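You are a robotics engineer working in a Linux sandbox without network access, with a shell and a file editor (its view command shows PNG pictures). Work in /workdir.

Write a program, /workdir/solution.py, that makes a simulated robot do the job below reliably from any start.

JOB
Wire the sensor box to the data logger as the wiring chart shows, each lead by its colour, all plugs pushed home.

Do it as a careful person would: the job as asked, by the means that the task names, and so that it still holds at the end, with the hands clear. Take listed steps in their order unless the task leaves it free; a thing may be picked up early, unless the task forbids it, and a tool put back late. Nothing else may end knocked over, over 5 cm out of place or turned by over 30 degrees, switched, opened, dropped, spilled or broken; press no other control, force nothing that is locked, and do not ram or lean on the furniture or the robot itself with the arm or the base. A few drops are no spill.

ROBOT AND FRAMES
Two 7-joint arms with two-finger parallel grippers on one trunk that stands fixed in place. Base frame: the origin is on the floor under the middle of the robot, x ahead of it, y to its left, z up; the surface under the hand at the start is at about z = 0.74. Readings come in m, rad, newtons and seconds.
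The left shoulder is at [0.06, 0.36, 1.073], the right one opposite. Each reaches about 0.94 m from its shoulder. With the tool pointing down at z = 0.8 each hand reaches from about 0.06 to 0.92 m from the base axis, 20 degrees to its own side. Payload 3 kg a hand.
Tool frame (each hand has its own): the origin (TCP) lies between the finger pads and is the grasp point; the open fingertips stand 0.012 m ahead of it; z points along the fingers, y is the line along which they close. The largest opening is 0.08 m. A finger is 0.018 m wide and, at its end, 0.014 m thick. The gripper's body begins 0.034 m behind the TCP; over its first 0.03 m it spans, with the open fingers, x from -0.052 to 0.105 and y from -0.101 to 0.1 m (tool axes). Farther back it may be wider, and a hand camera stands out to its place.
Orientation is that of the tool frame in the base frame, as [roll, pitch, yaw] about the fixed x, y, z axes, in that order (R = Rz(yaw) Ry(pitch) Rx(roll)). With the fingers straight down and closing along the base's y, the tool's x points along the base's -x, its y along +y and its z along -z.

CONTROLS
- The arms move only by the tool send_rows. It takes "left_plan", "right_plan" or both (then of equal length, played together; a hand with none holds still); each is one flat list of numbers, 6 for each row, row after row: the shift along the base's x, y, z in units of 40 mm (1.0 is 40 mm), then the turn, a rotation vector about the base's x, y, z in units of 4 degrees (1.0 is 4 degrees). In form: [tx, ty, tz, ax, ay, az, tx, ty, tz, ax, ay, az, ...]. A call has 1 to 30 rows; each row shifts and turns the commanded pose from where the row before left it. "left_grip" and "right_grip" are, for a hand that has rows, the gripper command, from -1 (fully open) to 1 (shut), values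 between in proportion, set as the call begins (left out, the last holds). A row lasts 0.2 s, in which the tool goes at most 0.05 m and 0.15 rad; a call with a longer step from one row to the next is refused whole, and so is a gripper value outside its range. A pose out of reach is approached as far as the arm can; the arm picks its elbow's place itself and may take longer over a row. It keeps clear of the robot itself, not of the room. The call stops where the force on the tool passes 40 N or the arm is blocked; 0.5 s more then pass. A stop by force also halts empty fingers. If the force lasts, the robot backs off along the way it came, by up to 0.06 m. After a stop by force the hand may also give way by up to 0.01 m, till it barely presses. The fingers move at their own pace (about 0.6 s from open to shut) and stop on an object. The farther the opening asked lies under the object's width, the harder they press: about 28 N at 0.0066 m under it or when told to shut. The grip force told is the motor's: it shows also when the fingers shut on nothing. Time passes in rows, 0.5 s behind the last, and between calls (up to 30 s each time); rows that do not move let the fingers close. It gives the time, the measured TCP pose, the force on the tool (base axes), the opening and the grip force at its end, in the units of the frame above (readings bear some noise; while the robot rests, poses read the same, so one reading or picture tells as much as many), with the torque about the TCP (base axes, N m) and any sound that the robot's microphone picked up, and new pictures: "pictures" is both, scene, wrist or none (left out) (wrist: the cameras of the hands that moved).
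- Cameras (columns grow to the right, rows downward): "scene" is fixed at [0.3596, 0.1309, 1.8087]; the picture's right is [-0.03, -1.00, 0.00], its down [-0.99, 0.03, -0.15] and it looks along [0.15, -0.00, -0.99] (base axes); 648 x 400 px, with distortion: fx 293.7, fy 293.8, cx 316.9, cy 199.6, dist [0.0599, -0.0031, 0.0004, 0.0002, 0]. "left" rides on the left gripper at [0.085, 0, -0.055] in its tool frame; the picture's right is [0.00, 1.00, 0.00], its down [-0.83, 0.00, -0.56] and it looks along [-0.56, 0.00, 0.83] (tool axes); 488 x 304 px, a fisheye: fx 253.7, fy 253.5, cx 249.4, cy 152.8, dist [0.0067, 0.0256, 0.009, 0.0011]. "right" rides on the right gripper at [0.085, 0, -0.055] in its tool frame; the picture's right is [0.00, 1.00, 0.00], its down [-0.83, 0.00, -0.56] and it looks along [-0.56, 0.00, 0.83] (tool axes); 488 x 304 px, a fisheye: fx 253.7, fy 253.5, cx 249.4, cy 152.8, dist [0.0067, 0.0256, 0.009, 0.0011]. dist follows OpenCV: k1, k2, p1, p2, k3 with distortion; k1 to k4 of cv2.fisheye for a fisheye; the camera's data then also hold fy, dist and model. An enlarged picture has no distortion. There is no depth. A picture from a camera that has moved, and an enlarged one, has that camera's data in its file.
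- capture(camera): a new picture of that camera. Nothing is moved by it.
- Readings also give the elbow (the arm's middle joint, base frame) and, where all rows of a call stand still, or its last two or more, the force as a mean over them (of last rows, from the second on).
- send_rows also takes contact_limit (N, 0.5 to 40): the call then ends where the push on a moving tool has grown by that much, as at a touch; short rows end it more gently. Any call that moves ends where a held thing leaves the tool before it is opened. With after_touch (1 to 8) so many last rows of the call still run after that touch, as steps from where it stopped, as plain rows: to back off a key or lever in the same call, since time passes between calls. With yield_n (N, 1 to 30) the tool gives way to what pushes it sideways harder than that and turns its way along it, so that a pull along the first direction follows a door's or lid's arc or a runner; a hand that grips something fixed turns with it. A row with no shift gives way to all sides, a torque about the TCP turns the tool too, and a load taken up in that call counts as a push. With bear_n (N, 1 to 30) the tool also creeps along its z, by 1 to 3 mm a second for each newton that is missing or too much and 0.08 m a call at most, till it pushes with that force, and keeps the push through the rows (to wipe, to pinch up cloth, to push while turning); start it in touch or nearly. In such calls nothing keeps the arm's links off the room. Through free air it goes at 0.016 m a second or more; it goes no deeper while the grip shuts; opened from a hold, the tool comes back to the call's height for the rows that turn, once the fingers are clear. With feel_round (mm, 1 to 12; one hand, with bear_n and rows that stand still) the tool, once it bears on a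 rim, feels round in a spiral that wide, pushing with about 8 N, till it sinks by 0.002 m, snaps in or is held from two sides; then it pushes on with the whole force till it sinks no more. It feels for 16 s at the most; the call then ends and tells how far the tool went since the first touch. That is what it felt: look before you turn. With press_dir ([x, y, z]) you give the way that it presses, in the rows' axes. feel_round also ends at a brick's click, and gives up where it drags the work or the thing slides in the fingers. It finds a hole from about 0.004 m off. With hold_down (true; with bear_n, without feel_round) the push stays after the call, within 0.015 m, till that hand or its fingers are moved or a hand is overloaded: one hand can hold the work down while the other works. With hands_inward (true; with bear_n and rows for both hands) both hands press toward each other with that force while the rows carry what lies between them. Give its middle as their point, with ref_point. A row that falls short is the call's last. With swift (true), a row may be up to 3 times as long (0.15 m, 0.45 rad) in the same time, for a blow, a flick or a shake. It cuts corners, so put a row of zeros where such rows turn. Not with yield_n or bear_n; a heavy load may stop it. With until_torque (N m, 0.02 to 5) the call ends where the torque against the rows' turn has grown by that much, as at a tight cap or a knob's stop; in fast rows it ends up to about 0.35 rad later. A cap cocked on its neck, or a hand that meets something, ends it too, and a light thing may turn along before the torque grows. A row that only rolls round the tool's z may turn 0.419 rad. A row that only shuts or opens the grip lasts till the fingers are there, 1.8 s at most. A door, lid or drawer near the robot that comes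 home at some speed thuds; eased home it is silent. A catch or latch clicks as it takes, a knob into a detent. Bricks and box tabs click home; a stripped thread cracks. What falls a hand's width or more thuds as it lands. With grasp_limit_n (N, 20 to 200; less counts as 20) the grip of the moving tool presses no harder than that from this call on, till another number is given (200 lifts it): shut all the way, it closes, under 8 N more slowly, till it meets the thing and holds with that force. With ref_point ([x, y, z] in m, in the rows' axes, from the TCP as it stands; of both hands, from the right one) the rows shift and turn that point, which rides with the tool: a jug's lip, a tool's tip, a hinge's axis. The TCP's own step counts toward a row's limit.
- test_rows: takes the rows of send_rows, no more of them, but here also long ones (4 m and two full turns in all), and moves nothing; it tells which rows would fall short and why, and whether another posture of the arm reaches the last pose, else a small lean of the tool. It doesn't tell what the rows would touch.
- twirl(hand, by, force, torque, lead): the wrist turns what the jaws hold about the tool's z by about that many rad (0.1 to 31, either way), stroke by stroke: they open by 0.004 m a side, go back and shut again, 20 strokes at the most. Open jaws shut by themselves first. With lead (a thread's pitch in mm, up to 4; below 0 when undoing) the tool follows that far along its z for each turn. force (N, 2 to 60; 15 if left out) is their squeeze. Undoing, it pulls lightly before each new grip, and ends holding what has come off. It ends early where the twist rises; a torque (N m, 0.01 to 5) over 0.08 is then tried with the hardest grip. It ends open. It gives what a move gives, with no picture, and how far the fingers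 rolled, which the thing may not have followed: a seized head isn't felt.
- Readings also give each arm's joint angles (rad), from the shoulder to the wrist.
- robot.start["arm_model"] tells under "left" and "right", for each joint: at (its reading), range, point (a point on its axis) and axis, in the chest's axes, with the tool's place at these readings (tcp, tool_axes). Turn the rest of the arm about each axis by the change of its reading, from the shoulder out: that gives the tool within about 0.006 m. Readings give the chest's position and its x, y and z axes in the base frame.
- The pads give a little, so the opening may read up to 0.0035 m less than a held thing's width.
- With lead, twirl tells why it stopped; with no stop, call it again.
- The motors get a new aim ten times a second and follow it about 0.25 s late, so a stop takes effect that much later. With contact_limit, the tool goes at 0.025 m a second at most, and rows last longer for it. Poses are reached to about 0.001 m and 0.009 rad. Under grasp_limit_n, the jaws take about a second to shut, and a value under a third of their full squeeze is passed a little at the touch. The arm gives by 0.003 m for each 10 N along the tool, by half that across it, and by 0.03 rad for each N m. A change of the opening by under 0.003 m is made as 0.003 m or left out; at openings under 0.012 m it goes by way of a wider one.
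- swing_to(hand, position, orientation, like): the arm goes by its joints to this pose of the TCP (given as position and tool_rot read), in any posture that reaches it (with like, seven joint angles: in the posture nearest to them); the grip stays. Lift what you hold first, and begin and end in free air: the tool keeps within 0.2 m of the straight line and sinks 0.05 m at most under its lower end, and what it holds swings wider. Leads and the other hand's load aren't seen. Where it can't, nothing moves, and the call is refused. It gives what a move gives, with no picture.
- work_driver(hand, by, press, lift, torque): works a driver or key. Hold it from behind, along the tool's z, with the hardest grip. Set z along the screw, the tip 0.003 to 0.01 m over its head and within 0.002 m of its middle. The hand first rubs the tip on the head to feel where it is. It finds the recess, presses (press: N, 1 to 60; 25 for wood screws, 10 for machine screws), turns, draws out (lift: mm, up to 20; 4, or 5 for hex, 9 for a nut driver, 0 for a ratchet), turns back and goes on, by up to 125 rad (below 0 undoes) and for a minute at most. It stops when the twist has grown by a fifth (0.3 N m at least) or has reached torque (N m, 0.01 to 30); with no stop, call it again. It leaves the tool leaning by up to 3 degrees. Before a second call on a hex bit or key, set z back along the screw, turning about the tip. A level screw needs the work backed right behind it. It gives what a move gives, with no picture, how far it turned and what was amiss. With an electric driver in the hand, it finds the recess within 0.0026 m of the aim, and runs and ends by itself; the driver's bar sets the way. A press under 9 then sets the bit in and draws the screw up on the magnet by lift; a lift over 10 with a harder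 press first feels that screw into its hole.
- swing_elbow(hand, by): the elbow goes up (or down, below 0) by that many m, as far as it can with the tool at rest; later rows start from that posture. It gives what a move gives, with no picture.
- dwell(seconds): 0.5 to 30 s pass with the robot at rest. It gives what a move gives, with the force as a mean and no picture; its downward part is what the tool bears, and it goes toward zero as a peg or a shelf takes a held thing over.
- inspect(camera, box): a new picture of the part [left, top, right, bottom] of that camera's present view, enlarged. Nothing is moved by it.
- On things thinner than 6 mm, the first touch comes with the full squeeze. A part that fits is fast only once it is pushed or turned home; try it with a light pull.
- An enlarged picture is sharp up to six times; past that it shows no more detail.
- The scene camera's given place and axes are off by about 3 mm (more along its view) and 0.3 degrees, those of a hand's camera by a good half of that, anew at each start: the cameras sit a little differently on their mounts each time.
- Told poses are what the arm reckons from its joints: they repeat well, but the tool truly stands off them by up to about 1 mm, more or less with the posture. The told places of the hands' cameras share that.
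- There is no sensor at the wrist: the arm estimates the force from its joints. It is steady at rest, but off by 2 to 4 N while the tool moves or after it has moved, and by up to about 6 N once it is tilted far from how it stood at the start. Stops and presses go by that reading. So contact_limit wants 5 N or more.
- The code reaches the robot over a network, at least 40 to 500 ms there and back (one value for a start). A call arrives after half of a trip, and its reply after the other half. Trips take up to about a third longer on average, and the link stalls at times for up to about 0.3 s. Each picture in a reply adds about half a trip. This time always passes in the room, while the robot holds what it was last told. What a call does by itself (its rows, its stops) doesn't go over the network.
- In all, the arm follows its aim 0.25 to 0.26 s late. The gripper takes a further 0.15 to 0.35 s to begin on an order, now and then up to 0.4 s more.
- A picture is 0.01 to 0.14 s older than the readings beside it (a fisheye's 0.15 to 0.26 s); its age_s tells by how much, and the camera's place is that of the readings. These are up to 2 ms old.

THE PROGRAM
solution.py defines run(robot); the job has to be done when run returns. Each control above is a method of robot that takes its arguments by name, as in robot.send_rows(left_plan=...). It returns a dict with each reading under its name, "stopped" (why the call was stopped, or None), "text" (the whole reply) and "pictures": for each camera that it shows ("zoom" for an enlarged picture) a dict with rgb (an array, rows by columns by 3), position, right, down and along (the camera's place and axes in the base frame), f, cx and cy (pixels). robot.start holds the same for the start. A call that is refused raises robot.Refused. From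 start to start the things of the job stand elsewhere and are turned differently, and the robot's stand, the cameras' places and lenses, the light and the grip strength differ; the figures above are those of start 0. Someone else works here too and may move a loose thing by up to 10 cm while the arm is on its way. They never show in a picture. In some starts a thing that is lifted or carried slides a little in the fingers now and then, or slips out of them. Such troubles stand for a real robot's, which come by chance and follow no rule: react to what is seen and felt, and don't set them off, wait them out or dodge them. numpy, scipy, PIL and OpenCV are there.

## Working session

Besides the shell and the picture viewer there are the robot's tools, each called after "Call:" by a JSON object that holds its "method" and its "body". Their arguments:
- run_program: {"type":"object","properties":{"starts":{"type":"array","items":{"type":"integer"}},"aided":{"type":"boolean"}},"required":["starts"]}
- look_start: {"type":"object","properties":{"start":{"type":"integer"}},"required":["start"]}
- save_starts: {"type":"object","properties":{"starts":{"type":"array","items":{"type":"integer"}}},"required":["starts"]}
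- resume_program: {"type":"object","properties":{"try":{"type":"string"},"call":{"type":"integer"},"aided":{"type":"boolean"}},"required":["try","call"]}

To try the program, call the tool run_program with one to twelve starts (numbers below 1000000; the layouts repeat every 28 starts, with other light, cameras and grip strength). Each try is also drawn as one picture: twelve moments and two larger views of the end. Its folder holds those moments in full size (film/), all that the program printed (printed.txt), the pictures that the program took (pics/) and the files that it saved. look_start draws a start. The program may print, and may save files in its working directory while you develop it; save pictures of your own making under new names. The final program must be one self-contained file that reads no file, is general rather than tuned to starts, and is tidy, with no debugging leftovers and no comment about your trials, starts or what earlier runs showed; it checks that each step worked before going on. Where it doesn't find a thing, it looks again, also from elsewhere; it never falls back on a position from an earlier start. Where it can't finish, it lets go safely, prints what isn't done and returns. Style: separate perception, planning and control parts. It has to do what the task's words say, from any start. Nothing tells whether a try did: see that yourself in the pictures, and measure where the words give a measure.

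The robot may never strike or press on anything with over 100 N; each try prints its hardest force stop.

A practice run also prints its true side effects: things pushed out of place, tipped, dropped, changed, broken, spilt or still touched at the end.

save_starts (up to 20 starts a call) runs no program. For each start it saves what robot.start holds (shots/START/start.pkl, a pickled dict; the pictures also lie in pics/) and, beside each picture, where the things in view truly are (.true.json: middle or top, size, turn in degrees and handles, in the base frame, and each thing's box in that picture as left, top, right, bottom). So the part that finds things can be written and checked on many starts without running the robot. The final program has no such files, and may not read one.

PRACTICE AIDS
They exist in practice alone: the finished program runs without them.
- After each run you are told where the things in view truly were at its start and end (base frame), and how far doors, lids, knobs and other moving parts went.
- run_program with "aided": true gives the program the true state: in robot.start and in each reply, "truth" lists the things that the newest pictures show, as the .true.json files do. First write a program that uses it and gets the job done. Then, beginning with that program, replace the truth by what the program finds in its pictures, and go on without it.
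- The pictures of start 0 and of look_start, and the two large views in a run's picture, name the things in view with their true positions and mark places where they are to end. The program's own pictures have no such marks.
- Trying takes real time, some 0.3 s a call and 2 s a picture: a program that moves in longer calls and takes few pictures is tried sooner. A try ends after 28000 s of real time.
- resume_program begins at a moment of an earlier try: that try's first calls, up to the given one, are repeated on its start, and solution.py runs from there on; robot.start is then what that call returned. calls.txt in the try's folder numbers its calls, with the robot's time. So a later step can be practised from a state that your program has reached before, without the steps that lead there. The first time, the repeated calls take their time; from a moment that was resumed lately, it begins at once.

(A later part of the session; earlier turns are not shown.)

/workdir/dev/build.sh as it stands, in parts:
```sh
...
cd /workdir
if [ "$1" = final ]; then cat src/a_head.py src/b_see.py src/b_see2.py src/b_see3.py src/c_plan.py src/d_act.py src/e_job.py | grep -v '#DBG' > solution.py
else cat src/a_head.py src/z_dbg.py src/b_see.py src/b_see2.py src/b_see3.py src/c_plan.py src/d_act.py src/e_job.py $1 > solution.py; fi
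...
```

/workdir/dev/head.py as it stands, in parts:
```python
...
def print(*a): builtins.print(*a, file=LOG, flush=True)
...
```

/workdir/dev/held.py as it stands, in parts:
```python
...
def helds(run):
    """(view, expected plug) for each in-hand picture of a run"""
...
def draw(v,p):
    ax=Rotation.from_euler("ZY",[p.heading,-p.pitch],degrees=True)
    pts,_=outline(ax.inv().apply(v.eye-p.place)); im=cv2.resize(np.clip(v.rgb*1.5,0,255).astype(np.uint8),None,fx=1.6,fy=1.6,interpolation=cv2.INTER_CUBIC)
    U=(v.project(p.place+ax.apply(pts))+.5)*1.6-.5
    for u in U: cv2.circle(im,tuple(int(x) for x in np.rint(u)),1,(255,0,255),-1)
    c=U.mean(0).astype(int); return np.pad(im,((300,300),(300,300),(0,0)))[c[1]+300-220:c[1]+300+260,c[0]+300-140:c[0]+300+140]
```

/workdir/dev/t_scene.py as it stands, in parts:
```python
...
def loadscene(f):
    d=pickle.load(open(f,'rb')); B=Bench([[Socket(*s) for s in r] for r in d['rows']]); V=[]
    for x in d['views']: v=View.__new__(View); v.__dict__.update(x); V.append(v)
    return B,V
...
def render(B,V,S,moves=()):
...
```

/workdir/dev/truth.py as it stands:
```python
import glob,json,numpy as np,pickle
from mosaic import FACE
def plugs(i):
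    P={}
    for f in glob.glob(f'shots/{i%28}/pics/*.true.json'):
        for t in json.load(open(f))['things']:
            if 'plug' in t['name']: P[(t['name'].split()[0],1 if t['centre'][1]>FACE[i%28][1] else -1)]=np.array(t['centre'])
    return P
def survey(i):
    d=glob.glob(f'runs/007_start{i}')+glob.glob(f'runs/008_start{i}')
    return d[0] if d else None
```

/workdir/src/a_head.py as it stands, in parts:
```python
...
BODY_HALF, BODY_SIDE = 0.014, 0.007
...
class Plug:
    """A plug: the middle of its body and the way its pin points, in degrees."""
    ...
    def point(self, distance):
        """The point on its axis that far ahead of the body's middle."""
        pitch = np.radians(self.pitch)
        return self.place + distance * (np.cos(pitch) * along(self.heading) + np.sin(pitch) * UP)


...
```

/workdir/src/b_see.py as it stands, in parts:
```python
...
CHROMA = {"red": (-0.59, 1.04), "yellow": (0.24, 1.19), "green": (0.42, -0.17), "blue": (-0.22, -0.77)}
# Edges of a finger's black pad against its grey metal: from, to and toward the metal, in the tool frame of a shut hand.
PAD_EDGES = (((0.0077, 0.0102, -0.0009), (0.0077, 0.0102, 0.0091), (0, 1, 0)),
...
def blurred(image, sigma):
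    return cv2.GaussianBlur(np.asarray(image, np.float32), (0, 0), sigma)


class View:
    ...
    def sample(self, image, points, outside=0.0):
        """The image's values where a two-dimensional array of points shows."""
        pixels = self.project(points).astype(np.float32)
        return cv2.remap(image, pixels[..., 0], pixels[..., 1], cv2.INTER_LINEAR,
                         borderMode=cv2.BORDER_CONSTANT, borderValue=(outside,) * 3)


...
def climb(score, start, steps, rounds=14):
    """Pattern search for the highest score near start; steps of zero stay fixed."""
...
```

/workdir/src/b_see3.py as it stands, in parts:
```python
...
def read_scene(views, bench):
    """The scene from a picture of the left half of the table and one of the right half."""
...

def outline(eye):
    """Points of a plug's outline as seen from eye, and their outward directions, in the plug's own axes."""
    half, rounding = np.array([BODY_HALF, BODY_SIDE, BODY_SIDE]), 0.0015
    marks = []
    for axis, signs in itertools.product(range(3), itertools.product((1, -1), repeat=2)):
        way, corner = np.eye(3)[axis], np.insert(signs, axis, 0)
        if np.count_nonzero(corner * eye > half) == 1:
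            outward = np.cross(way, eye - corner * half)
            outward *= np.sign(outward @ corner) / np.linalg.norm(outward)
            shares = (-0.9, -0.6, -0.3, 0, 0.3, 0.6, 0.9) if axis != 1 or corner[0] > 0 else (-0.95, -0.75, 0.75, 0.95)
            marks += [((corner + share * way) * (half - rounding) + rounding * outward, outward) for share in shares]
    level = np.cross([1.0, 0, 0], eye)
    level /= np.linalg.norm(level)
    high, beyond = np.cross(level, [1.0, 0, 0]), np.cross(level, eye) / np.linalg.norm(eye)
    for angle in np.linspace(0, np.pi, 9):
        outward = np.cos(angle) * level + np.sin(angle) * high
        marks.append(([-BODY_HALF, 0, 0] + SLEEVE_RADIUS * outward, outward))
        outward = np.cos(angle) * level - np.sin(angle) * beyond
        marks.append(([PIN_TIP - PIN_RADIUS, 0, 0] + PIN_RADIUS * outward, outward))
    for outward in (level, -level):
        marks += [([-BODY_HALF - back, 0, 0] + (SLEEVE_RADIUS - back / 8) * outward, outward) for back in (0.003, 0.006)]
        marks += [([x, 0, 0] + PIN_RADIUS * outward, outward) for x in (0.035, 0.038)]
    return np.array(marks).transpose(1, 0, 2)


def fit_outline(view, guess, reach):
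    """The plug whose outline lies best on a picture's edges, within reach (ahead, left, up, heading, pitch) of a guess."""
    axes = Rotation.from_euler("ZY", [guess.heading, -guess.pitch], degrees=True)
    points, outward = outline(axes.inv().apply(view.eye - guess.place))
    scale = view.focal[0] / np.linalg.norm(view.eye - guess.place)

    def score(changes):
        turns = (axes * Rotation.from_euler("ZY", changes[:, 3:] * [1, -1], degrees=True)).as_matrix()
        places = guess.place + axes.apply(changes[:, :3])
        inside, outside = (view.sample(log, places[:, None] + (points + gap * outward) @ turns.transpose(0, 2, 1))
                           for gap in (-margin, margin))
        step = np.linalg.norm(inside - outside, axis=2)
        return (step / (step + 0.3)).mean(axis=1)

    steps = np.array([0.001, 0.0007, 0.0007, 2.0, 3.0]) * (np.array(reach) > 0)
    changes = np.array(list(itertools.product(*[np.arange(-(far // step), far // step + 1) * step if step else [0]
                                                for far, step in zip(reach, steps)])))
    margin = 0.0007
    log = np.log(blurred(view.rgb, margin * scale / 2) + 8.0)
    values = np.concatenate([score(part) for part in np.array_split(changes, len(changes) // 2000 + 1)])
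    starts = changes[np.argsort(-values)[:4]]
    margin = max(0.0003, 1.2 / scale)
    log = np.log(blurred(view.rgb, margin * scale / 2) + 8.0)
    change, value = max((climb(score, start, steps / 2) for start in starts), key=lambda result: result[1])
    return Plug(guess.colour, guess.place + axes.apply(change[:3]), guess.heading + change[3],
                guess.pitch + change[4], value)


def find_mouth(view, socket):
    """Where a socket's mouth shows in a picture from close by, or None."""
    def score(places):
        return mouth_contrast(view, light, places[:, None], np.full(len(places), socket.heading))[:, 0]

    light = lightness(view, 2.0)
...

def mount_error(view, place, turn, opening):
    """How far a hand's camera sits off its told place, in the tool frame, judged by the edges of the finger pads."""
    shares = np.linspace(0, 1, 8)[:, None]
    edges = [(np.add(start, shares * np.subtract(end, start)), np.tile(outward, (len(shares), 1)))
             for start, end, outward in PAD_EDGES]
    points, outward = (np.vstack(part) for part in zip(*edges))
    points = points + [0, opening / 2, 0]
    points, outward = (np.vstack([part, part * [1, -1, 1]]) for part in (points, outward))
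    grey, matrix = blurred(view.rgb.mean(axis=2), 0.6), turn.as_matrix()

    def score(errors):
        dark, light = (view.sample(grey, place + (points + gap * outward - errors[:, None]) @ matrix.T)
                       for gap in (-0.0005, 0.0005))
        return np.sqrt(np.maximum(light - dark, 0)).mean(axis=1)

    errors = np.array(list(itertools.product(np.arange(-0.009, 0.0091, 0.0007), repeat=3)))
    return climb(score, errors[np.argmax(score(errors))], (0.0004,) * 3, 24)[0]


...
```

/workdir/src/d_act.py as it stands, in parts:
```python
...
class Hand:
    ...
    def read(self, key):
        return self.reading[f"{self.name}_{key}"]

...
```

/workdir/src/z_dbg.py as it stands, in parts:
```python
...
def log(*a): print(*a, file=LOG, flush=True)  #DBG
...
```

```bash
cd /workdir; ls runs | tail -8; ls runs/016_start0 | head -80 | tr '\n' ' '; echo; grep -v ' rows \| swing \|test ' runs/016_start0/log.txt | cut -c1-220 | head -130
```

```text
014_start10
014_start17
014_start22
014_start3
015_start10
015_start22
015_start3
016_start0
calls.txt dbg_001_chart.png dbg_002_held.png dbg_003_held.png dbg_004_held.png dbg_005_held.png dbg_006_held.png dbg_007_held.png dbg_008_held.png dbg_009_held.png dbg_010_held.png dbg_011_held.png dbg_012_held.png film film.png log.txt pics printed.txt scene01.pkl scene02.pkl scene03.pkl scene04.pkl scene05.pkl scene06.pkl scene07.pkl scene08.pkl scene09.pkl scene10.pkl scene11.pkl scene12.pkl scene13.pkl scene14.pkl scene15.pkl scene16.pkl scene17.pkl scene18.pkl scene19.pkl scene20.pkl solution.py 
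   mount left [ 0.0015  0.0013 -0.0015]
   mount right [ 0.0008  0.0024 -0.0006]
   boxes [0.585 0.23  0.74 ] [ 0.585 -0.045  0.74 ] 0.9782247 0.58967507
   sockets [ 0.5854  0.2262 -0.1252  0.0432] 0.9121496
   sockets [ 0.5836 -0.0459  0.1633  0.0429] 0.766902
   chart 2 [[0.94, 0.04, 0.07, 0.05, 0.07], [-0.0, 0.98, 0.02, -0.06, 0.13], [0.03, 0.06, 0.97, 0.08, 0.14], [0.02, -0.01, 0.15, 0.89, -0.02], [-0.01, 0.14, 0.15, -0.05, 0.95]] [[0.09, 0.59, 0.98, 0.03, 0.48], [0.97, 0.3
SCENE 1 b(211,-264,-89)0.97 b(220,233,91)0.94 g(75,193,92)0.87 g(54,-304,-87)0.84 r(103,-245,-88)0.95 r(124,251,92)0.92 w(160,-250,-89)0.97 w(165,247,90)0.84 y(248,-220,-89)0.98 y(258,277,91)0.89
MOVE g(75,193,92)L g-128/12 [(77, 194, 790, 92), (202, 41, 790, 90), (202, 41, 758, 90)] cost 0.9
   again [ 0.0019 -0.001   0.    ] -0.9 0.94
SCENE 2 b(212,-263,-89)0.95 b(219,235,90)0.91 g(65,-274,-95)0.87 g(217,54,175)0.86 r(103,-244,-88)0.95 r(123,253,92)0.90 w(160,-249,-90)0.96 w(164,249,90)0.82 y(248,-219,-89)0.96 y(257,279,91)0.88
MOVE g(65,-274,-95)R g-90/12 [(62, -274, 880, -95), (127, -200, 880, -90), (127, -200, 763, -90)] cost 1.3
   again [-0.     -0.0013  0.    ] -2.5 0.9
SCENE 3 b(212,-264,-89)0.98 b(220,232,91)0.94 g(218,54,176)0.82 g(142,-219,-101)0.77 r(103,-245,-87)0.96 r(125,251,92)0.89 w(161,-250,-89)0.91 w(165,247,90)0.84 y(248,-221,-89)0.97 y(259,277,91)0.89
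MOVE r(103,-245,-87)R g52/12 [(105, -244, 790, -87), (82, -161, 790, -15), (82, -161, 758, -15)] cost 0.8
   again [0.0006 0.0002 0.    ] 1.0 0.92
SCENE 4 b(212,-264,-89)0.95 b(220,232,90)0.94 g(159,-198,-121)0.87 g(217,53,176)0.81 r(66,-176,10)0.93 r(123,221,102)0.93 w(191,-249,-101)0.94 w(166,246,90)0.84 y(248,-220,-88)0.98 y(258,277,92)0.89
MOVE r(123,221,102)R g0/12 [(122, 217, 790, 102), (94, 238, 790, 30), (94, 238, 758, 30)] cost 1.2
   again [-0.0007 -0.0008  0.    ] 1.4 0.77
SCENE 5 b(220,232,90)0.95 b(212,-264,-89)0.94 g(159,-201,-130)0.86 g(217,54,176)0.80 r(66,-196,-26)0.94 r(83,250,58)0.90 w(194,-247,-101)0.93 w(165,247,90)0.84 y(248,-220,-89)0.98 y(259,277,91)0.91
MOVE r(66,-196,-26)L g0/12 [(70, -194, 880, -26), (214, -280, 880, -26), (104, -218, 880, -30), (104, -218, 758, -30)] cost 0.2
   again [-0.0002  0.0006  0.    ] 0.8 0.91
SCENE 6 b(212,-263,-88)0.95 b(219,235,91)0.93 g(217,43,129)0.88 g(200,-196,-48)0.85 r(99,149,81)0.94 r(97,-220,-9)0.91 w(196,-247,-98)0.94 w(164,249,90)0.82 y(248,-219,-89)0.96 y(258,279,91)0.89
MOVE r(99,149,81)L g-128/12 [(100, 151, 790, 81), (131, 182, 790, 60), (131, 182, 758, 60)] cost 0.5
   again [ 0.0009 -0.0012  0.    ] -1.0 0.94
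SCENE 7 b(212,-262,-89)0.94 b(219,235,90)0.92 g(241,74,20)0.88 g(197,-196,-28)0.83 r(130,181,66)0.91 r(98,-221,-7)0.89 w(195,-247,-98)0.94 w(164,249,89)0.80 y(247,-219,-89)0.96 y(257,280,91)0.89
MOVE r(98,-221,-7)R insert [(102, -220, 810, -7), (161, -137, 810, 0), (161, -137, 810, 0)] cost 0.0
   again [ 0.0007 -0.0004  0.    ] 0.6 0.77
   held tip [-0.3 -0.3 -1.2] head -0.7 pitch -1.7 0.63
   mouth [-0.02  -0.008  0.   ] 0.0
   home True [ 2.4  0.7 -0.6]
SCENE 8 b(212,-264,-88)0.96 b(220,233,90)0.94 g(198,-198,-28)0.89 g(241,73,21)0.86 r(130,182,61)0.94 w(196,-248,-98)0.94 w(165,247,90)0.84 y(249,-220,-78)0.98 y(259,277,92)0.88
MOVE r(130,182,61)L insert [(132, 179, 810, 61), (159, 223, 810, 0), (159, 223, 810, 0)] cost 0.1
   again [ 0.0019 -0.0006  0.    ] -1.5 0.84
   held tip [ 1.4 -0.5  9.2] head 0.1 pitch 8.4 0.6
   mouth [-0.0205  0.0076  0.    ] 0.19
TROUBLE the pin did not find the socket
SCENE 9 b(219,234,91)0.94 b(212,-264,-88)0.93 g(241,74,20)0.88 g(197,-197,-28)0.86 r(58,225,15)0.88 w(195,-247,-98)0.93 w(164,249,90)0.82 y(248,-220,-78)0.97 y(258,279,91)0.88
MOVE r(58,225,15)L insert [(62, 224, 810, 15), (159, 223, 810, 0), (159, 223, 810, 0)] cost 0.6
   again [-0.     -0.0012  0.    ] -0.9 0.96
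   held tip [0.2 0.3 1. ] head 0.3 pitch 1.4 0.58
   mouth [-0.02  -0.008  0.   ] 0.0
   home True [ 0.1 -0.4  0.1]
SCENE 10 b(212,-262,-88)0.93 b(219,235,91)0.92 g(240,74,21)0.89 g(198,-197,-28)0.85 w(196,-247,-98)0.94 w(164,249,90)0.83 y(249,-219,-79)0.97 y(257,280,91)0.87
MOVE w(196,-247,-98)L g-52/12 [(194, -246, 790, -98), (129, -218, 790, -75), (129, -218, 758, -75)] cost 0.5
   again [ 0.0006 -0.0006  0.    ] -0.9 0.83
SCENE 11 b(215,-264,-91)0.95 b(219,235,90)0.93 g(225,-174,-4)0.89 g(241,74,21)0.84 w(131,-223,-92)0.94 w(164,253,80)0.84 y(248,-219,-78)0.96 y(258,279,91)0.88
MOVE w(131,-223,-92)L insert [(131, -219, 810, -92), (161, -222, 810, 0), (161, -222, 810, 0)] cost 0.0
   again [ 0.0008 -0.0013  0.    ] 0.3 0.96
   held tip [-0.1  0.3 -0.4] head -0.1 pitch -0.7 0.64
   mouth [-0.02  -0.008  0.   ] 0.19
   home True [ 1.9 -0.9 -0.2]
SCENE 12 b(216,-264,-91)0.96 b(219,235,90)0.93 g(225,-174,-4)0.88 g(241,74,21)0.86 w(172,198,87)0.88 y(249,-219,-78)0.96 y(258,279,91)0.89
MOVE w(172,198,87)R insert [(173, 194, 810, 87), (159, 136, 810, 0), (159, 136, 810, 0)] cost 0.5
   again [-0.0015 -0.0037  0.    ] -1.4 0.78
   held tip [-0.1  0.5 -0.5] head 0.0 pitch 0.3 0.62
   mouth [-0.02  -0.008  0.   ] 0.0
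   home True [-1.3  0.8 -1.2]
SCENE 13 b(216,-266,-91)0.96 b(220,232,90)0.95 g(225,-175,-4)0.89 g(241,73,21)0.89 y(249,-221,-78)0.98 y(258,277,91)0.90
MOVE b(216,-266,-91)L g52/12 [(217, -265, 790, -91), (182, -239, 790, -90), (182, -239, 758, -90)] cost 0.4
   again [0.0015 0.0004 0.    ] 1.7 0.94
SCENE 14 b(180,-241,-87)0.95 b(218,246,91)0.91 g(245,81,29)0.87 g(233,-156,12)0.86 y(249,-219,-79)0.96 y(258,280,91)0.88
MOVE b(180,-241,-87)L insert [(181, -237, 810, -87), (161, -179, 810, 0), (161, -179, 810, 0)] cost 0.0
   again [ 0.0012 -0.0018  0.    ] -0.0 0.98
TROUBLE stopped in row 6 (left hand): the held thing left the tool; the commanded pose is now the measured one
SCENE 15 b(159,-244,-73)0.96 b(218,246,90)0.92 g(233,-156,12)0.88 g(245,81,30)0.87 y(248,-220,-79)0.96 y(257,279,92)0.88
MOVE b(218,246,90)R insert [(218, 241, 810, 90), (159, 50, 810, 0), (159, 50, 810, 0)] cost 0.2
   again [-0.0008 -0.0021  0.    ] -1.3 0.82
   held tip [0.1 0.2 0.3] head 0.2 pitch 1.2 0.6
   mouth [-0.02  -0.008  0.   ] 0.0
   home True [ 0.3  1.2 -0.5]
SCENE 16 b(153,-297,-90)0.96 g(234,-159,7)0.92 g(267,59,-12)0.83 y(249,-221,-79)0.98 y(259,275,89)0.90
MOVE b(153,-297,-90)L insert [(153, -292, 810, -90), (161, -179, 810, 0), (161, -179, 810, 0)] cost 0.7
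   again [ 0.0011 -0.0007  0.    ] -0.3 1.0
   held tip [-0.1 -1.  -0.6] head -0.5 pitch -1.2 0.6
   mouth [-0.021  0.005  0.   ] 0.19
   home True [ 2.3 -0.9 -0.1]
SCENE 17 g(234,-158,7)0.90 g(266,60,-14)0.78 y(249,-219,-79)0.97 y(258,277,88)0.88
MOVE g(234,-158,7)R insert [(238, -159, 810, 7), (161, -94, 810, 0), (161, -94, 810, 0)] cost 0.0
   again [-0.0002 -0.0006  0.    ] -0.7 0.83
   held tip [-0.2  0.3 -1. ] head 0.4 pitch -0.9 0.54
   mouth [-0.0215  0.0074  0.    ] 0.19
   home True [ 1.6  0.8 -0.5]
SCENE 18 g(262,80,46)0.82 y(249,-221,-78)0.98 y(259,275,88)0.90
MOVE g(262,80,46)R insert [(265, 77, 810, 46), (159, 93, 810, 0), (159, 93, 810, 0)] cost 0.1
   again [-0.001   0.0002  0.    ] -1.9 0.77
   held tip [ 1.3 -0.6  7.5] head -0.4 pitch 6.9 0.54
   mouth [-0.02  -0.008  0.   ] 0.0
   home True [6.7 0.9 5.6]
SCENE 19 y(249,-220,-79)0.98 y(259,275,88)0.90
MOVE y(249,-220,-79)L insert [(250, -216, 810, -79), (161, -51, 810, 0), (161, -51, 810, 0)] cost 0.0
   again [ 0.0008 -0.      0.    ] 0.2 0.99
   held tip [ 0.2 -0.8  1.1] head -0.2 pitch 1.5 0.64
   mouth [-0.02  -0.008  0.   ] 0.0
   home True [ 1.7 -0.9  0.1]
SCENE 20 y(259,286,74)0.86
MOVE y(259,286,74)R insert [(260, 282, 810, 74), (159, 180, 810, 0), (159, 180, 810, 0)] cost 1.0
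   again [-0.0004 -0.0024  0.    ] -1.8 0.86
   held tip [-0.  -0.4 -0.1] head -0.2 pitch 0.2 0.62
   mouth [-0.02  -0.008  0.   ] 0.0
   home True [ 2.1  0.6 -0.9]
```

```bash
cd /workdir; cat dev/held.py dev/t_scene.py dev/load.py dev/t_plan.py dev/show.sh; ls dev
```

```text
exec(open('dev/load.py').read())
import re
def helds(run):
    """(view, expected plug) for each in-hand picture of a run"""
    L=open(run+'/log.txt').read().split('\n'); out=[]
    mount={m[1]:np.array(m[2].split(),float) for l in L if (m:=re.match(r'\s+mount (\w+) \[(.*)\]',l))}
    F=[f for f in sorted(glob.glob(run+'/pics/*_zoom.png'))]
    V=[pic(f) for f in F]
    for k,l in enumerate(L):
        if l.startswith('MOVE'): col={c[0]:c for c in COLOURS}.get(l[5])
        if l.startswith('   held'):
            m=re.search(r' ([lr]) rows.*-> \[(.*?)\] (\S+) (\S+)',L[k-1]); p=Pose(np.array(m[2].split(),float),float(m[3]),float(m[4]))
            eye=p.place+p.turn.apply([.085,0,-.055]); v=min(V,key=lambda v:np.linalg.norm(v.eye-eye)); V.remove(v)
            v.eye=v.eye+p.turn.apply(mount['left' if m[1]=='l' else 'right'])
            q=Plug(col,np.zeros(3),0); g=SQUARE.pose(q); t=p.turn*g.turn.inv(); x,y,z=t.apply([1,0,0])
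            out.append((v,Plug(col,p.place+t.apply(-g.place),np.degrees(np.arctan2(y,x)),np.degrees(np.arcsin(z)))))
    return out
def draw(v,p):
    ax=Rotation.from_euler("ZY",[p.heading,-p.pitch],degrees=True)
    pts,_=outline(ax.inv().apply(v.eye-p.place)); im=cv2.resize(np.clip(v.rgb*1.5,0,255).astype(np.uint8),None,fx=1.6,fy=1.6,interpolation=cv2.INTER_CUBIC)
    U=(v.project(p.place+ax.apply(pts))+.5)*1.6-.5
    for u in U: cv2.circle(im,tuple(int(x) for x in np.rint(u)),1,(255,0,255),-1)
    c=U.mean(0).astype(int); return np.pad(im,((300,300),(300,300),(0,0)))[c[1]+300-220:c[1]+300+260,c[0]+300-140:c[0]+300+140]
exec(open('dev/load.py').read())
def loadscene(f):
    d=pickle.load(open(f,'rb')); B=Bench([[Socket(*s) for s in r] for r in d['rows']]); V=[]
    for x in d['views']: v=View.__new__(View); v.__dict__.update(x); V.append(v)
    return B,V
def oldscene(i):
    fx,cy=FACE[i]
    B=Bench([[Socket(np.array([fx,cy+s*.137+(2-k)*.043,.78]),0,dict(r='red',y='yellow',w='white',g='green',b='blue')[c]) for k,c in enumerate(cs)] for s,cs in ((1,'rywgb'),(-1,'ygrbw'))])
    return B,[View(pickle.load(open(f'{survey(i)}/b_{h}.pkl','rb'))[0]) for h in ('left','right')]
RGB=dict(red=(255,40,40),yellow=(255,230,0),green=(0,220,60),blue=(60,120,255),white=(255,255,255))
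def render(B,V,S,moves=()):
    off=B.area-B.front
    im=np.where((off[...,1]>0)[...,None],V[0].sample(V[0].rgb,B.area),V[1].sample(V[1].rgb,B.area)).astype(float)
    im[...,0]+=np.minimum(S.clutter*2500,150); im=np.clip(im,0,255).astype(np.uint8)
    px=lambda p:tuple(int(x) for x in B.cells(p)[::-1])
    for p in S.plugs: cv2.arrowedLine(im,px(p.place),px(p.point(.05)),(255,0,255) if p.score>.62 else (0,255,255),1,tipLength=.2)
    for m in moves:
        if m is None: continue
        P=[m.grip.pose(m.plug)]+m.path
        for a,b in zip(P,P[1:]): cv2.line(im,px(a.place),px(b.place),RGB[m.plug.colour],1)
        for a in (P[0],P[-1]): cv2.line(im,px(a.place-.03*along(a.heading+90)),px(a.place+.03*along(a.heading+90)),(0,0,0),2)
    return np.ascontiguousarray(im[::-1,::-1][60:275])
if __name__=='__main__':
    ims=[]
    for i in (10,22,3):
        B,V=loadscene(f'runs/015_start{i}/scene.pkl'); t=time.time(); S=read_scene(V,B); print(time.time()-t,[(p.colour[0],round(float(p.score),2)) for p in S.plugs])
        ims+=[render(B,V,S),cv2.resize(np.hstack([V[0].rgb,V[1].rgb]),(430,215),interpolation=cv2.INTER_AREA)]
    cv2.imwrite('v/m.png',np.vstack([np.hstack(ims[k:k+2]) for k in (0,2,4)])[:,:,::-1])
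import sys,time,glob,json,os; sys.path.insert(0,'/workdir/dev')
for f in ('a_head','b_see','b_see2','b_see3','c_plan'):
    if os.path.exists(f'/workdir/src/{f}.py'): exec(compile(open(f'/workdir/src/{f}.py').read(),f,'exec'))
from truth import *
np.set_printoptions(suppress=True, linewidth=250, legacy='1.25')
VERB=[True]
def note_value(*a):
    if VERB[0]: print('  ',*a)
log=note_value
IMS=[]
def note_image(n,im): IMS.append(im)
def pic(f):
    p=json.load(open(f[:-4]+'.json')); p['rgb']=cv2.imread(f)[:,:,::-1].copy(); return View(p)
__name__='x'; exec(open('dev/t_scene.py').read())
SH=dict(left=np.array([.06,.36,1.073]),right=np.array([.06,-.36,1.073]))
def desc(B,m):
    if m is None: return 'NONE'
    f=B.front; p=m.plug; e=m.path[-1]
    s=f"{p.colour[0]}({(f[0]-p.place[0])*1e3:.0f},{(p.place[1]-f[1])*1e3:.0f},{p.heading:.0f}){m.hand[0].upper()}"
    if m.socket: return s+f" in z{m.path[0].place[2]:.2f} c{m.cost:.1f}"
    return s+f" g{m.grip.turn}/{m.grip.tilt} n{len(m.path)} z{m.path[0].place[2]:.2f}->({(f[0]-e.place[0])*1e3:.0f},{(e.place[1]-f[1])*1e3:.0f},{wrapped(e.heading-m.grip.turn):.0f}) c{m.cost:.1f}"
if sys.argv[0].endswith('t_plan.py'):
  ims=[]
  for i in [int(a) for a in sys.argv[1:]] or range(28):
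    if os.path.exists(f'runs/015_start{i}'): B,V=loadscene(f'runs/015_start{i}/scene.pkl')
    elif survey(i): B,V=oldscene(i)
    else: continue
    S=read_scene(V,B); n=len(S.plugs); S.plugs=[p for c in COLOURS for p in [q for q in S.plugs if q.colour==c][:2]]
    t=time.time(); P=Planner(B,S,SH,Counter()); M=[P.move_for(c) for c in COLOURS]; t=time.time()-t
    print(i,n,len(S.plugs),f'{t:.1f}s',' | '.join(desc(B,m) for m in M if m is None or not m.socket or m.cost>.6))
    ims.append(render(B,V,S,[m for m in M if m and not m.socket]))
  ims=ims[:8]; ims+=[ims[0]*0]*(len(ims)%2)
  cv2.imwrite('v/m.png',np.vstack([np.hstack(ims[k:k+2]) for k in range(0,len(ims),2)])[:,:,::-1])
#!/bin/bash
# show.sh cols scale files...
c=$1; s=$2; shift; shift
python3 dev/mont.py v/m.png $c "$@" >/dev/null; python3 -c "
import cv2; i=cv2.imread('v/m.png'); cv2.imwrite('v/m.png',cv2.resize(i,None,fx=$s,fy=$s,interpolation=cv2.INTER_AREA))"
base.py
build.sh
ctl.py
head.py
held.py
kin.py
load.py
m1.py
mont.py
mosaic.py
ortho.py
show.sh
t_box.py
t_plan.py
t_plugs.py
t_scene.py
truth.py
```

```bash
cd /workdir; ls runs/016_start0/film; python3 -c "
import cv2; i=cv2.imread('runs/016_start0/film.png'); print(i.shape); cv2.imwrite('v/m.png',cv2.resize(i,None,fx=.6,fy=.6,interpolation=cv2.INTER_AREA))"
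```

```text
00_0s.png
01_24s.png
02_61s.png
03_85s.png
04_110s.png
05_160s.png
06_202s.png
07_300s.png
08_376s.png
09_464s.png
10_641s.png
11_686s.png
(1000, 1280, 3)
```

View /workdir/v/m.png

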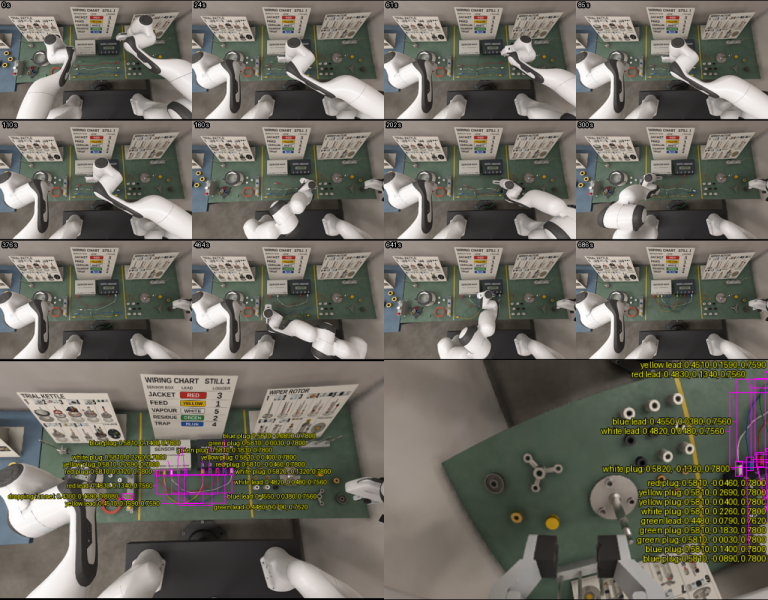

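```bash
cd /workdir; cat > dev/t_run.py <<'EOF'
__name__='x'; exec(open('dev/t_scene.py').read())
run=sys.argv[1]; ims=[]
for k in sys.argv[2:]:
    B,V=loadscene(f'runs/{run}/scene{int(k):02d}.pkl'); S=read_scene(V,B); im=render(B,V,S); cv2.putText(im,k,(5,15),0,.5,(255,255,255),1); ims.append(im)
ims+=[ims[0]*0]*(len(ims)%2)
cv2.imwrite('v/m.png',np.vstack([np.hstack(ims[k:k+2]) for k in range(0,len(ims),2)])[:,:,::-1])
EOF
python3 dev/t_run.py 016_start0 1 2 3 4 5 6 7 14
```

```text
(no output)
```

View /workdir/v/m.png

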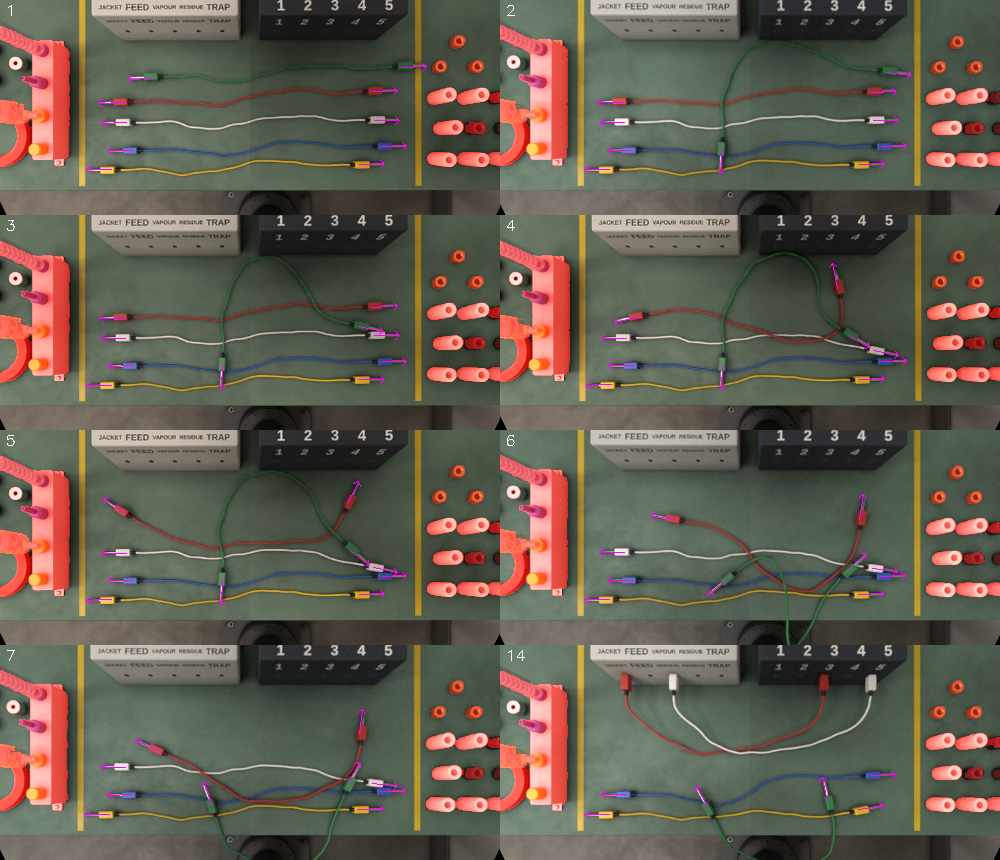

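```bash
cd /workdir; cat > /tmp/cal.py <<'EOF'
exec(open('dev/held.py').read())
H=helds('runs/016_start0')
def sc(v,p,margin=.0003):
    ax=Rotation.from_euler("ZY",[p.heading,-p.pitch],degrees=True); pts,out=outline(ax.inv().apply(v.eye-p.place))
    scale=v.focal[0]/np.linalg.norm(v.eye-p.place); lg=np.log(blurred(v.rgb,margin*scale/2)+8)
    # per-mark best normal offset
    offs=np.arange(-.0012,.00121,.00005)
    a,b=(v.sample(lg,p.place+(pts[None]+(offs[:,None,None]+g)*out[None])@ax.as_matrix().T) for g in (-margin,margin))
    s=np.linalg.norm(a-b,axis=2); return pts,out,offs[s.argmax(0)],s.max(0)
R=[]
for v,p in H:
    q=fit_outline(v,p,(0,.002,.002,4,3)); pts,out,o,s=sc(v,q); R.append((o,s)); print(p.colour,len(pts),((q.place-p.place)*1e3).round(1),round(q.heading-p.heading,1),round(q.pitch-p.pitch,1),round(q.score,2), 'scale',round(v.focal[0]/np.linalg.norm(v.eye-p.place)))
n=len(pts); O=np.array([r[0] for r in R if len(r[0])==n]); S=np.array([r[1] for r in R if len(r[0])==n])
for k in range(n):
    if pts[k,1]>=-1e-4: print(k,(pts[k]*1e3).round(1),out[k].round(1),'off',round(np.median(O[:,k])*1e3,2),'sd',round(np.std(O[:,k])*1e3,2),'s',round(np.median(S[:,k]),2))
EOF
python3 /tmp/cal.py
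```

```text
red 65 [-0.1  0.2 -0.5] -0.4 -1.6 0.64 scale 8519
red 65 [ 0.  -0.1  0.1] 1.0 -1.9 0.6 scale 8425
red 65 [-0.1 -0.2 -0.5] 0.3 1.4 0.58 scale 8417
white 65 [-0.1 -0.3 -0.4] -0.7 -1.1 0.64 scale 8430
white 65 [-0.4  0.4 -1.7] -0.1 0.4 0.62 scale 8523
blue 65 [-0.2  0.6 -1. ] 0.2 1.2 0.59 scale 8571
blue 65 [-0.  -0.3 -0.2] -0.7 -1.2 0.59 scale 8405
green 65 [-0.1  0.5 -0.6] 0.2 -1.1 0.54 scale 8632
green 65 [-0.1  0.6 -0.3] 0.0 0.1 0.52 scale 8489
yellow 65 [-0.1 -0.6 -0.4] -0.8 1.9 0.64 scale 8431
yellow 65 [-0.2  0.4 -0.8] -0.2 0.4 0.61 scale 8589
0 [-11.3   7.    5.7] [-0.   1.   0.1] off -0.25 sd 0.33 s 1.41
1 [-7.5  7.   5.7] [-0.   1.   0.1] off -0.25 sd 0.51 s 1.31
2 [-3.8  7.   5.7] [-0.   1.   0.1] off -0.1 sd 0.09 s 1.36
3 [0.  7.  5.7] [-0.   1.   0.1] off -0.05 sd 0.31 s 1.21
4 [3.8 7.  5.7] [-0.   1.   0.1] off -1.0 sd 0.75 s 0.77
5 [7.5 7.  5.7] [-0.   1.   0.1] off -0.25 sd 0.16 s 0.88
6 [11.3  7.   5.7] [-0.   1.   0.1] off 0.1 sd 0.2 s 1.58
17 [13.   0.   6.9] [ 0.3 -0.   0.9] off -0.05 sd 0.29 s 0.62
18 [13.   1.6  6.9] [ 0.3 -0.   0.9] off -0.05 sd 0.25 s 0.64
19 [13.   3.3  6.9] [ 0.3 -0.   0.9] off -0.1 sd 0.26 s 0.69
20 [13.   4.9  6.9] [ 0.3 -0.   0.9] off -0.15 sd 0.26 s 0.68
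23 [-13.3   4.1  -6.8] [-0.5  0.  -0.8] off -0.5 sd 0.16 s 1.15
24 [-13.3   5.2  -6.8] [-0.5  0.  -0.8] off -0.65 sd 0.14 s 0.94
25 [-12.6   7.   -4.9] [-0.1  1.  -0. ] off -0.4 sd 0.1 s 1.02
26 [-12.6   7.   -3.3] [-0.1  1.  -0. ] off -0.15 sd 0.4 s 1.01
27 [-12.6   7.   -1.6] [-0.1  1.  -0. ] off -0.15 sd 0.14 s 1.01
28 [-12.6   7.    0. ] [-0.1  1.  -0. ] off -0.2 sd 0.1 s 0.94
29 [-12.6   7.    1.6] [-0.1  1.  -0. ] off 0.05 sd 0.11 s 1.12
30 [-12.6   7.    3.3] [-0.1  1.  -0. ] off -0.0 sd 0.13 s 1.03
31 [-12.6   7.    4.9] [-0.1  1.  -0. ] off -0.1 sd 0.14 s 1.44
47 [-14.    0.1   3.9] [0. 0. 1.] off -0.25 sd 0.23 s 1.3
48 [42.3  0.1  2.7] [0.4 0.  0.9] off 1.2 sd 0.53 s 0.27
49 [-14.    1.6   3.6] [-0.   0.4  0.9] off -0.25 sd 0.21 s 1.33
50 [42.2  1.2  2.5] [0.4 0.4 0.8] off 0.25 sd 0.6 s 0.25
51 [-14.    2.8   2.7] [-0.   0.7  0.7] off -0.2 sd 0.16 s 1.23
52 [41.9  2.2  1.8] [0.3 0.7 0.6] off 0.2 sd 0.58 s 0.24
53 [-14.    3.7   1.4] [-0.   0.9  0.4] off -0.05 sd 0.06 s 1.03
54 [41.5  2.8  0.9] [0.2 0.9 0.3] off 0.05 sd 0.24 s 0.23
55 [-14.    3.9  -0.1] [-0.  1. -0.] off -0.0 sd 0.06 s 0.77
56 [41.   3.  -0.1] [ 0.  1. -0.] off -0.05 sd 0.16 s 0.22
61 [-17.    3.5  -0.1] [-0.  1. -0.] off 0.05 sd 0.14 s 0.81
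62 [-20.    3.1  -0.1] [-0.  1. -0.] off -0.1 sd 0.18 s 0.87
63 [35.   3.  -0.1] [-0.  1. -0.] off -0.15 sd 0.33 s 0.23
64 [38.   3.  -0.1] [-0.  1. -0.] off -0.05 sd 0.13 s 0.22
```

```bash
cd /workdir; cat > /tmp/cal2.py <<'EOF'
exec(open('dev/held.py').read())
H=helds('runs/016_start0')
ims=[draw(v,fit_outline(v,p,(0,.002,.002,4,3))) for v,p in [H[k] for k in (0,1,3,8)]]
cv2.imwrite('v/m.png',np.hstack(ims)[:,:,::-1])
EOF
python3 /tmp/cal2.py
```

```text
(no output)
```

View /workdir/v/m.png

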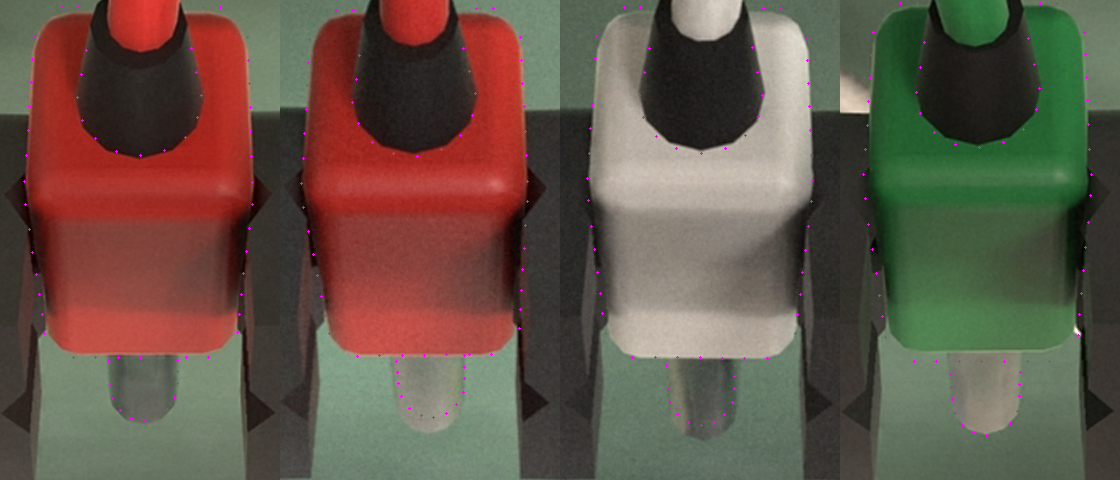

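```bash
cd /workdir; cat > /tmp/cal3.py <<'EOF'
exec(open('dev/held.py').read())
H=helds('runs/016_start0')
src=open('src/b_see3.py').read()
a=src.index('def outline'); b=src.index('def fit_outline')
for rnd,side,tip in ((.0015,.007,.044),(.0025,.007,.044),(.0022,.0069,.044),(.003,.007,.044),(.0025,.007,.046),(.0025,.0068,.044)):
    exec(src[a:b].replace('0.0015',str(rnd)).replace('BODY_SIDE',str(side)).replace('PIN_TIP',str(tip)))
    R=[]
    for v,p in H:
        q=fit_outline(v,p,(.003,.001,.002,2,3)); R.append([*(q.place-p.place)*1e3,q.heading-p.heading,q.pitch-p.pitch,(q.point(.044)-p.point(.044))[2]*1e3,q.score*100])
    R=np.array(R); print(rnd,side,tip,R.mean(0).round(1),R.std(0).round(1))
EOF
time python3 /tmp/cal3.py
```

```text
0.0015 0.007 0.044 [ 3.   0.1 -2.8 -0.1  1.4 -1.7 65.2] [0.6 0.4 0.6 0.3 1.5 1.  2.5]
0.0025 0.007 0.044 [ 0.8  0.2 -1.2 -0.1  1.1 -0.3 66.3] [0.6 0.3 0.7 0.4 1.5 1.3 2.4]
0.0022 0.0069 0.044 [ 0.5  0.2 -0.9 -0.1  1.  -0.1 66.3] [0.6 0.3 0.7 0.4 1.5 1.2 2.3]
0.003 0.007 0.044 [-0.1  0.1 -0.5 -0.1  1.   0.3 66. ] [0.6 0.4 0.7 0.3 1.6 1.2 2.5]
0.0025 0.007 0.046 [ 0.6  0.1 -1.  -0.1  0.4 -0.7 66.3] [0.6 0.3 0.7 0.3 1.5 1.2 2.3]
0.0025 0.0068 0.044 [-1.3  0.2  0.5 -0.1  0.6  0.9 66.5] [0.5 0.3 0.6 0.4 1.5 1.2 2.5]
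real	0m9.195s
user	0m9.038s
sys	0m0.148s
```

```bash
cd /workdir; python3 - <<'EOF'
s=open('src/b_see3.py').read()
s=s.replace("np.array([BODY_HALF, BODY_SIDE, BODY_SIDE]), 0.0015","np.array([BODY_HALF, BODY_SIDE, BODY_SIDE]), 0.0027")
a=s.index('def fit_outline'); b=s.index('def mount_error')
s=s[:a]+'''def fit_outline(view, guess, reach):
    """The plug whose outline lies best on a picture's edges, near a guess.

    The reach limits the search: ahead, left and up in metres, heading and pitch in degrees.
    """
    axes = Rotation.from_euler("ZY", [guess.heading, -guess.pitch], degrees=True)
    points, outward = outline(axes.inv().apply(view.eye - guess.place))
    scale = view.focal[0] / np.linalg.norm(view.eye - guess.place)
    steps = np.array([0.001, 0.0007, 0.0007, 2.0, 2.0])

    def scorer(margin):
        shades = np.log(blurred(view.rgb, margin * scale / 2) + 8.0) @ SHADES.T

        def score(changes):
            turns = (axes * Rotation.from_euler("ZY", changes[:, 3:] * [1, -1], degrees=True)).as_matrix()
            places = (guess.place + axes.apply(changes[:, :3]))[:, None]
            inside, outside = (view.sample(shades, places + (points + gap * outward) @ turns.transpose(0, 2, 1))
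                               for gap in (-margin, margin))
            step = np.linalg.norm(inside - outside, axis=2)
            return (step / (step + 0.3)).mean(axis=1) - 0.004 * np.linalg.norm(changes / steps, axis=1)
        return score

    changes = np.array(list(itertools.product(*[np.arange(-(far // step), far // step + 1) * step
                                                for far, step in zip(reach, steps)])))
    values = np.concatenate(list(map(scorer(0.0007), np.array_split(changes, len(changes) // 2000 + 1))))
    fine = scorer(max(0.0003, 1.2 / scale))
    change, value = max((climb(fine, start, steps * np.sign(reach) / 2) for start in changes[np.argsort(-values)[:5]]),
                        key=lambda result: result[1])
    return Plug(guess.colour, guess.place + axes.apply(change[:3]), guess.heading + change[3],
                guess.pitch + change[4], value)


'''+s[b:]
open('src/b_see3.py','w').write(s)
s=open('src/b_see.py').read()
s=s.replace('''# Edges of a finger's''','''# Lightness, greenness and warmth from log red, green and blue, weighted as they count at an edge.
SHADES = np.array([[0.5, 0.5, 0.5], [-1.5, 3.0, -1.5], [1.0, 0.0, -1.0]], np.float32)
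# Edges of a finger's''')
open('src/b_see.py','w').write(s)
EOF
cat > /tmp/cal4.py <<'EOF'
exec(open('dev/held.py').read())
H=helds('runs/016_start0')
rng=np.random.default_rng(0)
for v,p in H:
    t=time.time(); q=fit_outline(v,p,(.006,.0015,.006,2,14)); t=time.time()-t
    out=[]
    for k in range(3):
        g=replace(p,place=p.place+rng.uniform(-1,1,3)*[.004,.0005,.004],pitch=p.pitch+rng.uniform(-10,10))
        r=fit_outline(v,g,(.006,.0015,.006,2,14)); out.append((((r.point(.044)-q.point(.044))*1e3).round(1)[[0,2]].tolist(),round(r.pitch-q.pitch,1)))
    print(p.colour[0],((q.point(.044)-p.point(.044))*1e3).round(1),round(q.heading-p.heading,1),round(q.pitch-p.pitch,1),round(q.score,2),round(t,1),out)
EOF
time python3 /tmp/cal4.py
```

```text
r [-0.5 -0.1 -1.3] -0.4 -1.3 0.75 0.6 [([0.4, -0.3], -0.0), ([0.2, -0.1], 0.1), ([-0.0, -0.0], -0.1)]
r [0.2 0.4 0. ] 0.7 -0.1 0.74 0.6 [([0.0, -0.0], -0.0), ([0.8, -0.4], 0.2), ([-0.4, 0.2], -0.0)]
r [ 0.7 -0.1  2. ] 0.1 3.5 0.73 0.5 [([-0.1, 0.1], 0.0), ([-0.3, 0.1], -0.2), ([-0.5, 0.3], -0.2)]
w [-0.1 -0.5  0.1] -0.6 0.3 0.69 0.5 [([-0.2, 0.1], -0.0), ([-0.0, 0.0], 0.1), ([0.2, -0.0], 0.2)]
w [ 0.5  0.3 -1.6] -0.1 0.5 0.68 0.5 [([-0.3, 0.2], -0.1), ([-0.0, -0.0], -0.1), ([-0.2, 0.1], -0.1)]
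b [0.5 0.7 1.2] 0.3 3.0 0.7 0.5 [([0.6, -0.3], 0.2), ([0.5, -0.1], 0.2), ([0.3, -0.1], 0.2)]
b [-0.  -0.5  0.4] -0.5 0.5 0.7 0.5 [([-0.0, 0.0], 0.0), ([-0.2, 0.2], -0.0), ([0.1, 0.0], 0.1)]
g [ 0.4  0.6 -0.4] 0.1 0.2 0.72 0.5 [([0.3, -0.1], 0.2), ([0.0, 0.0], 0.1), ([0.0, 0.1], 0.1)]
g [ 0.8  0.6 -0.7] 0.0 0.7 0.74 0.5 [([-0.1, 0.1], 0.0), ([0.1, 0.0], 0.1), ([0.2, 0.0], 0.2)]
y [ 0.7 -0.8  2.2] -0.5 3.5 0.74 0.5 [([-0.5, 0.3], -0.2), ([0.0, -0.0], -0.0), ([-0.4, 0.2], -0.2)]
y [ 0.3  0.3 -0.4] -0.2 0.8 0.76 0.5 [([-0.1, 0.0], -0.1), ([-0.1, 0.0], -0.1), ([-0.2, 0.1], -0.1)]
real	0m23.550s
user	0m24.535s
sys	0m0.459s
```

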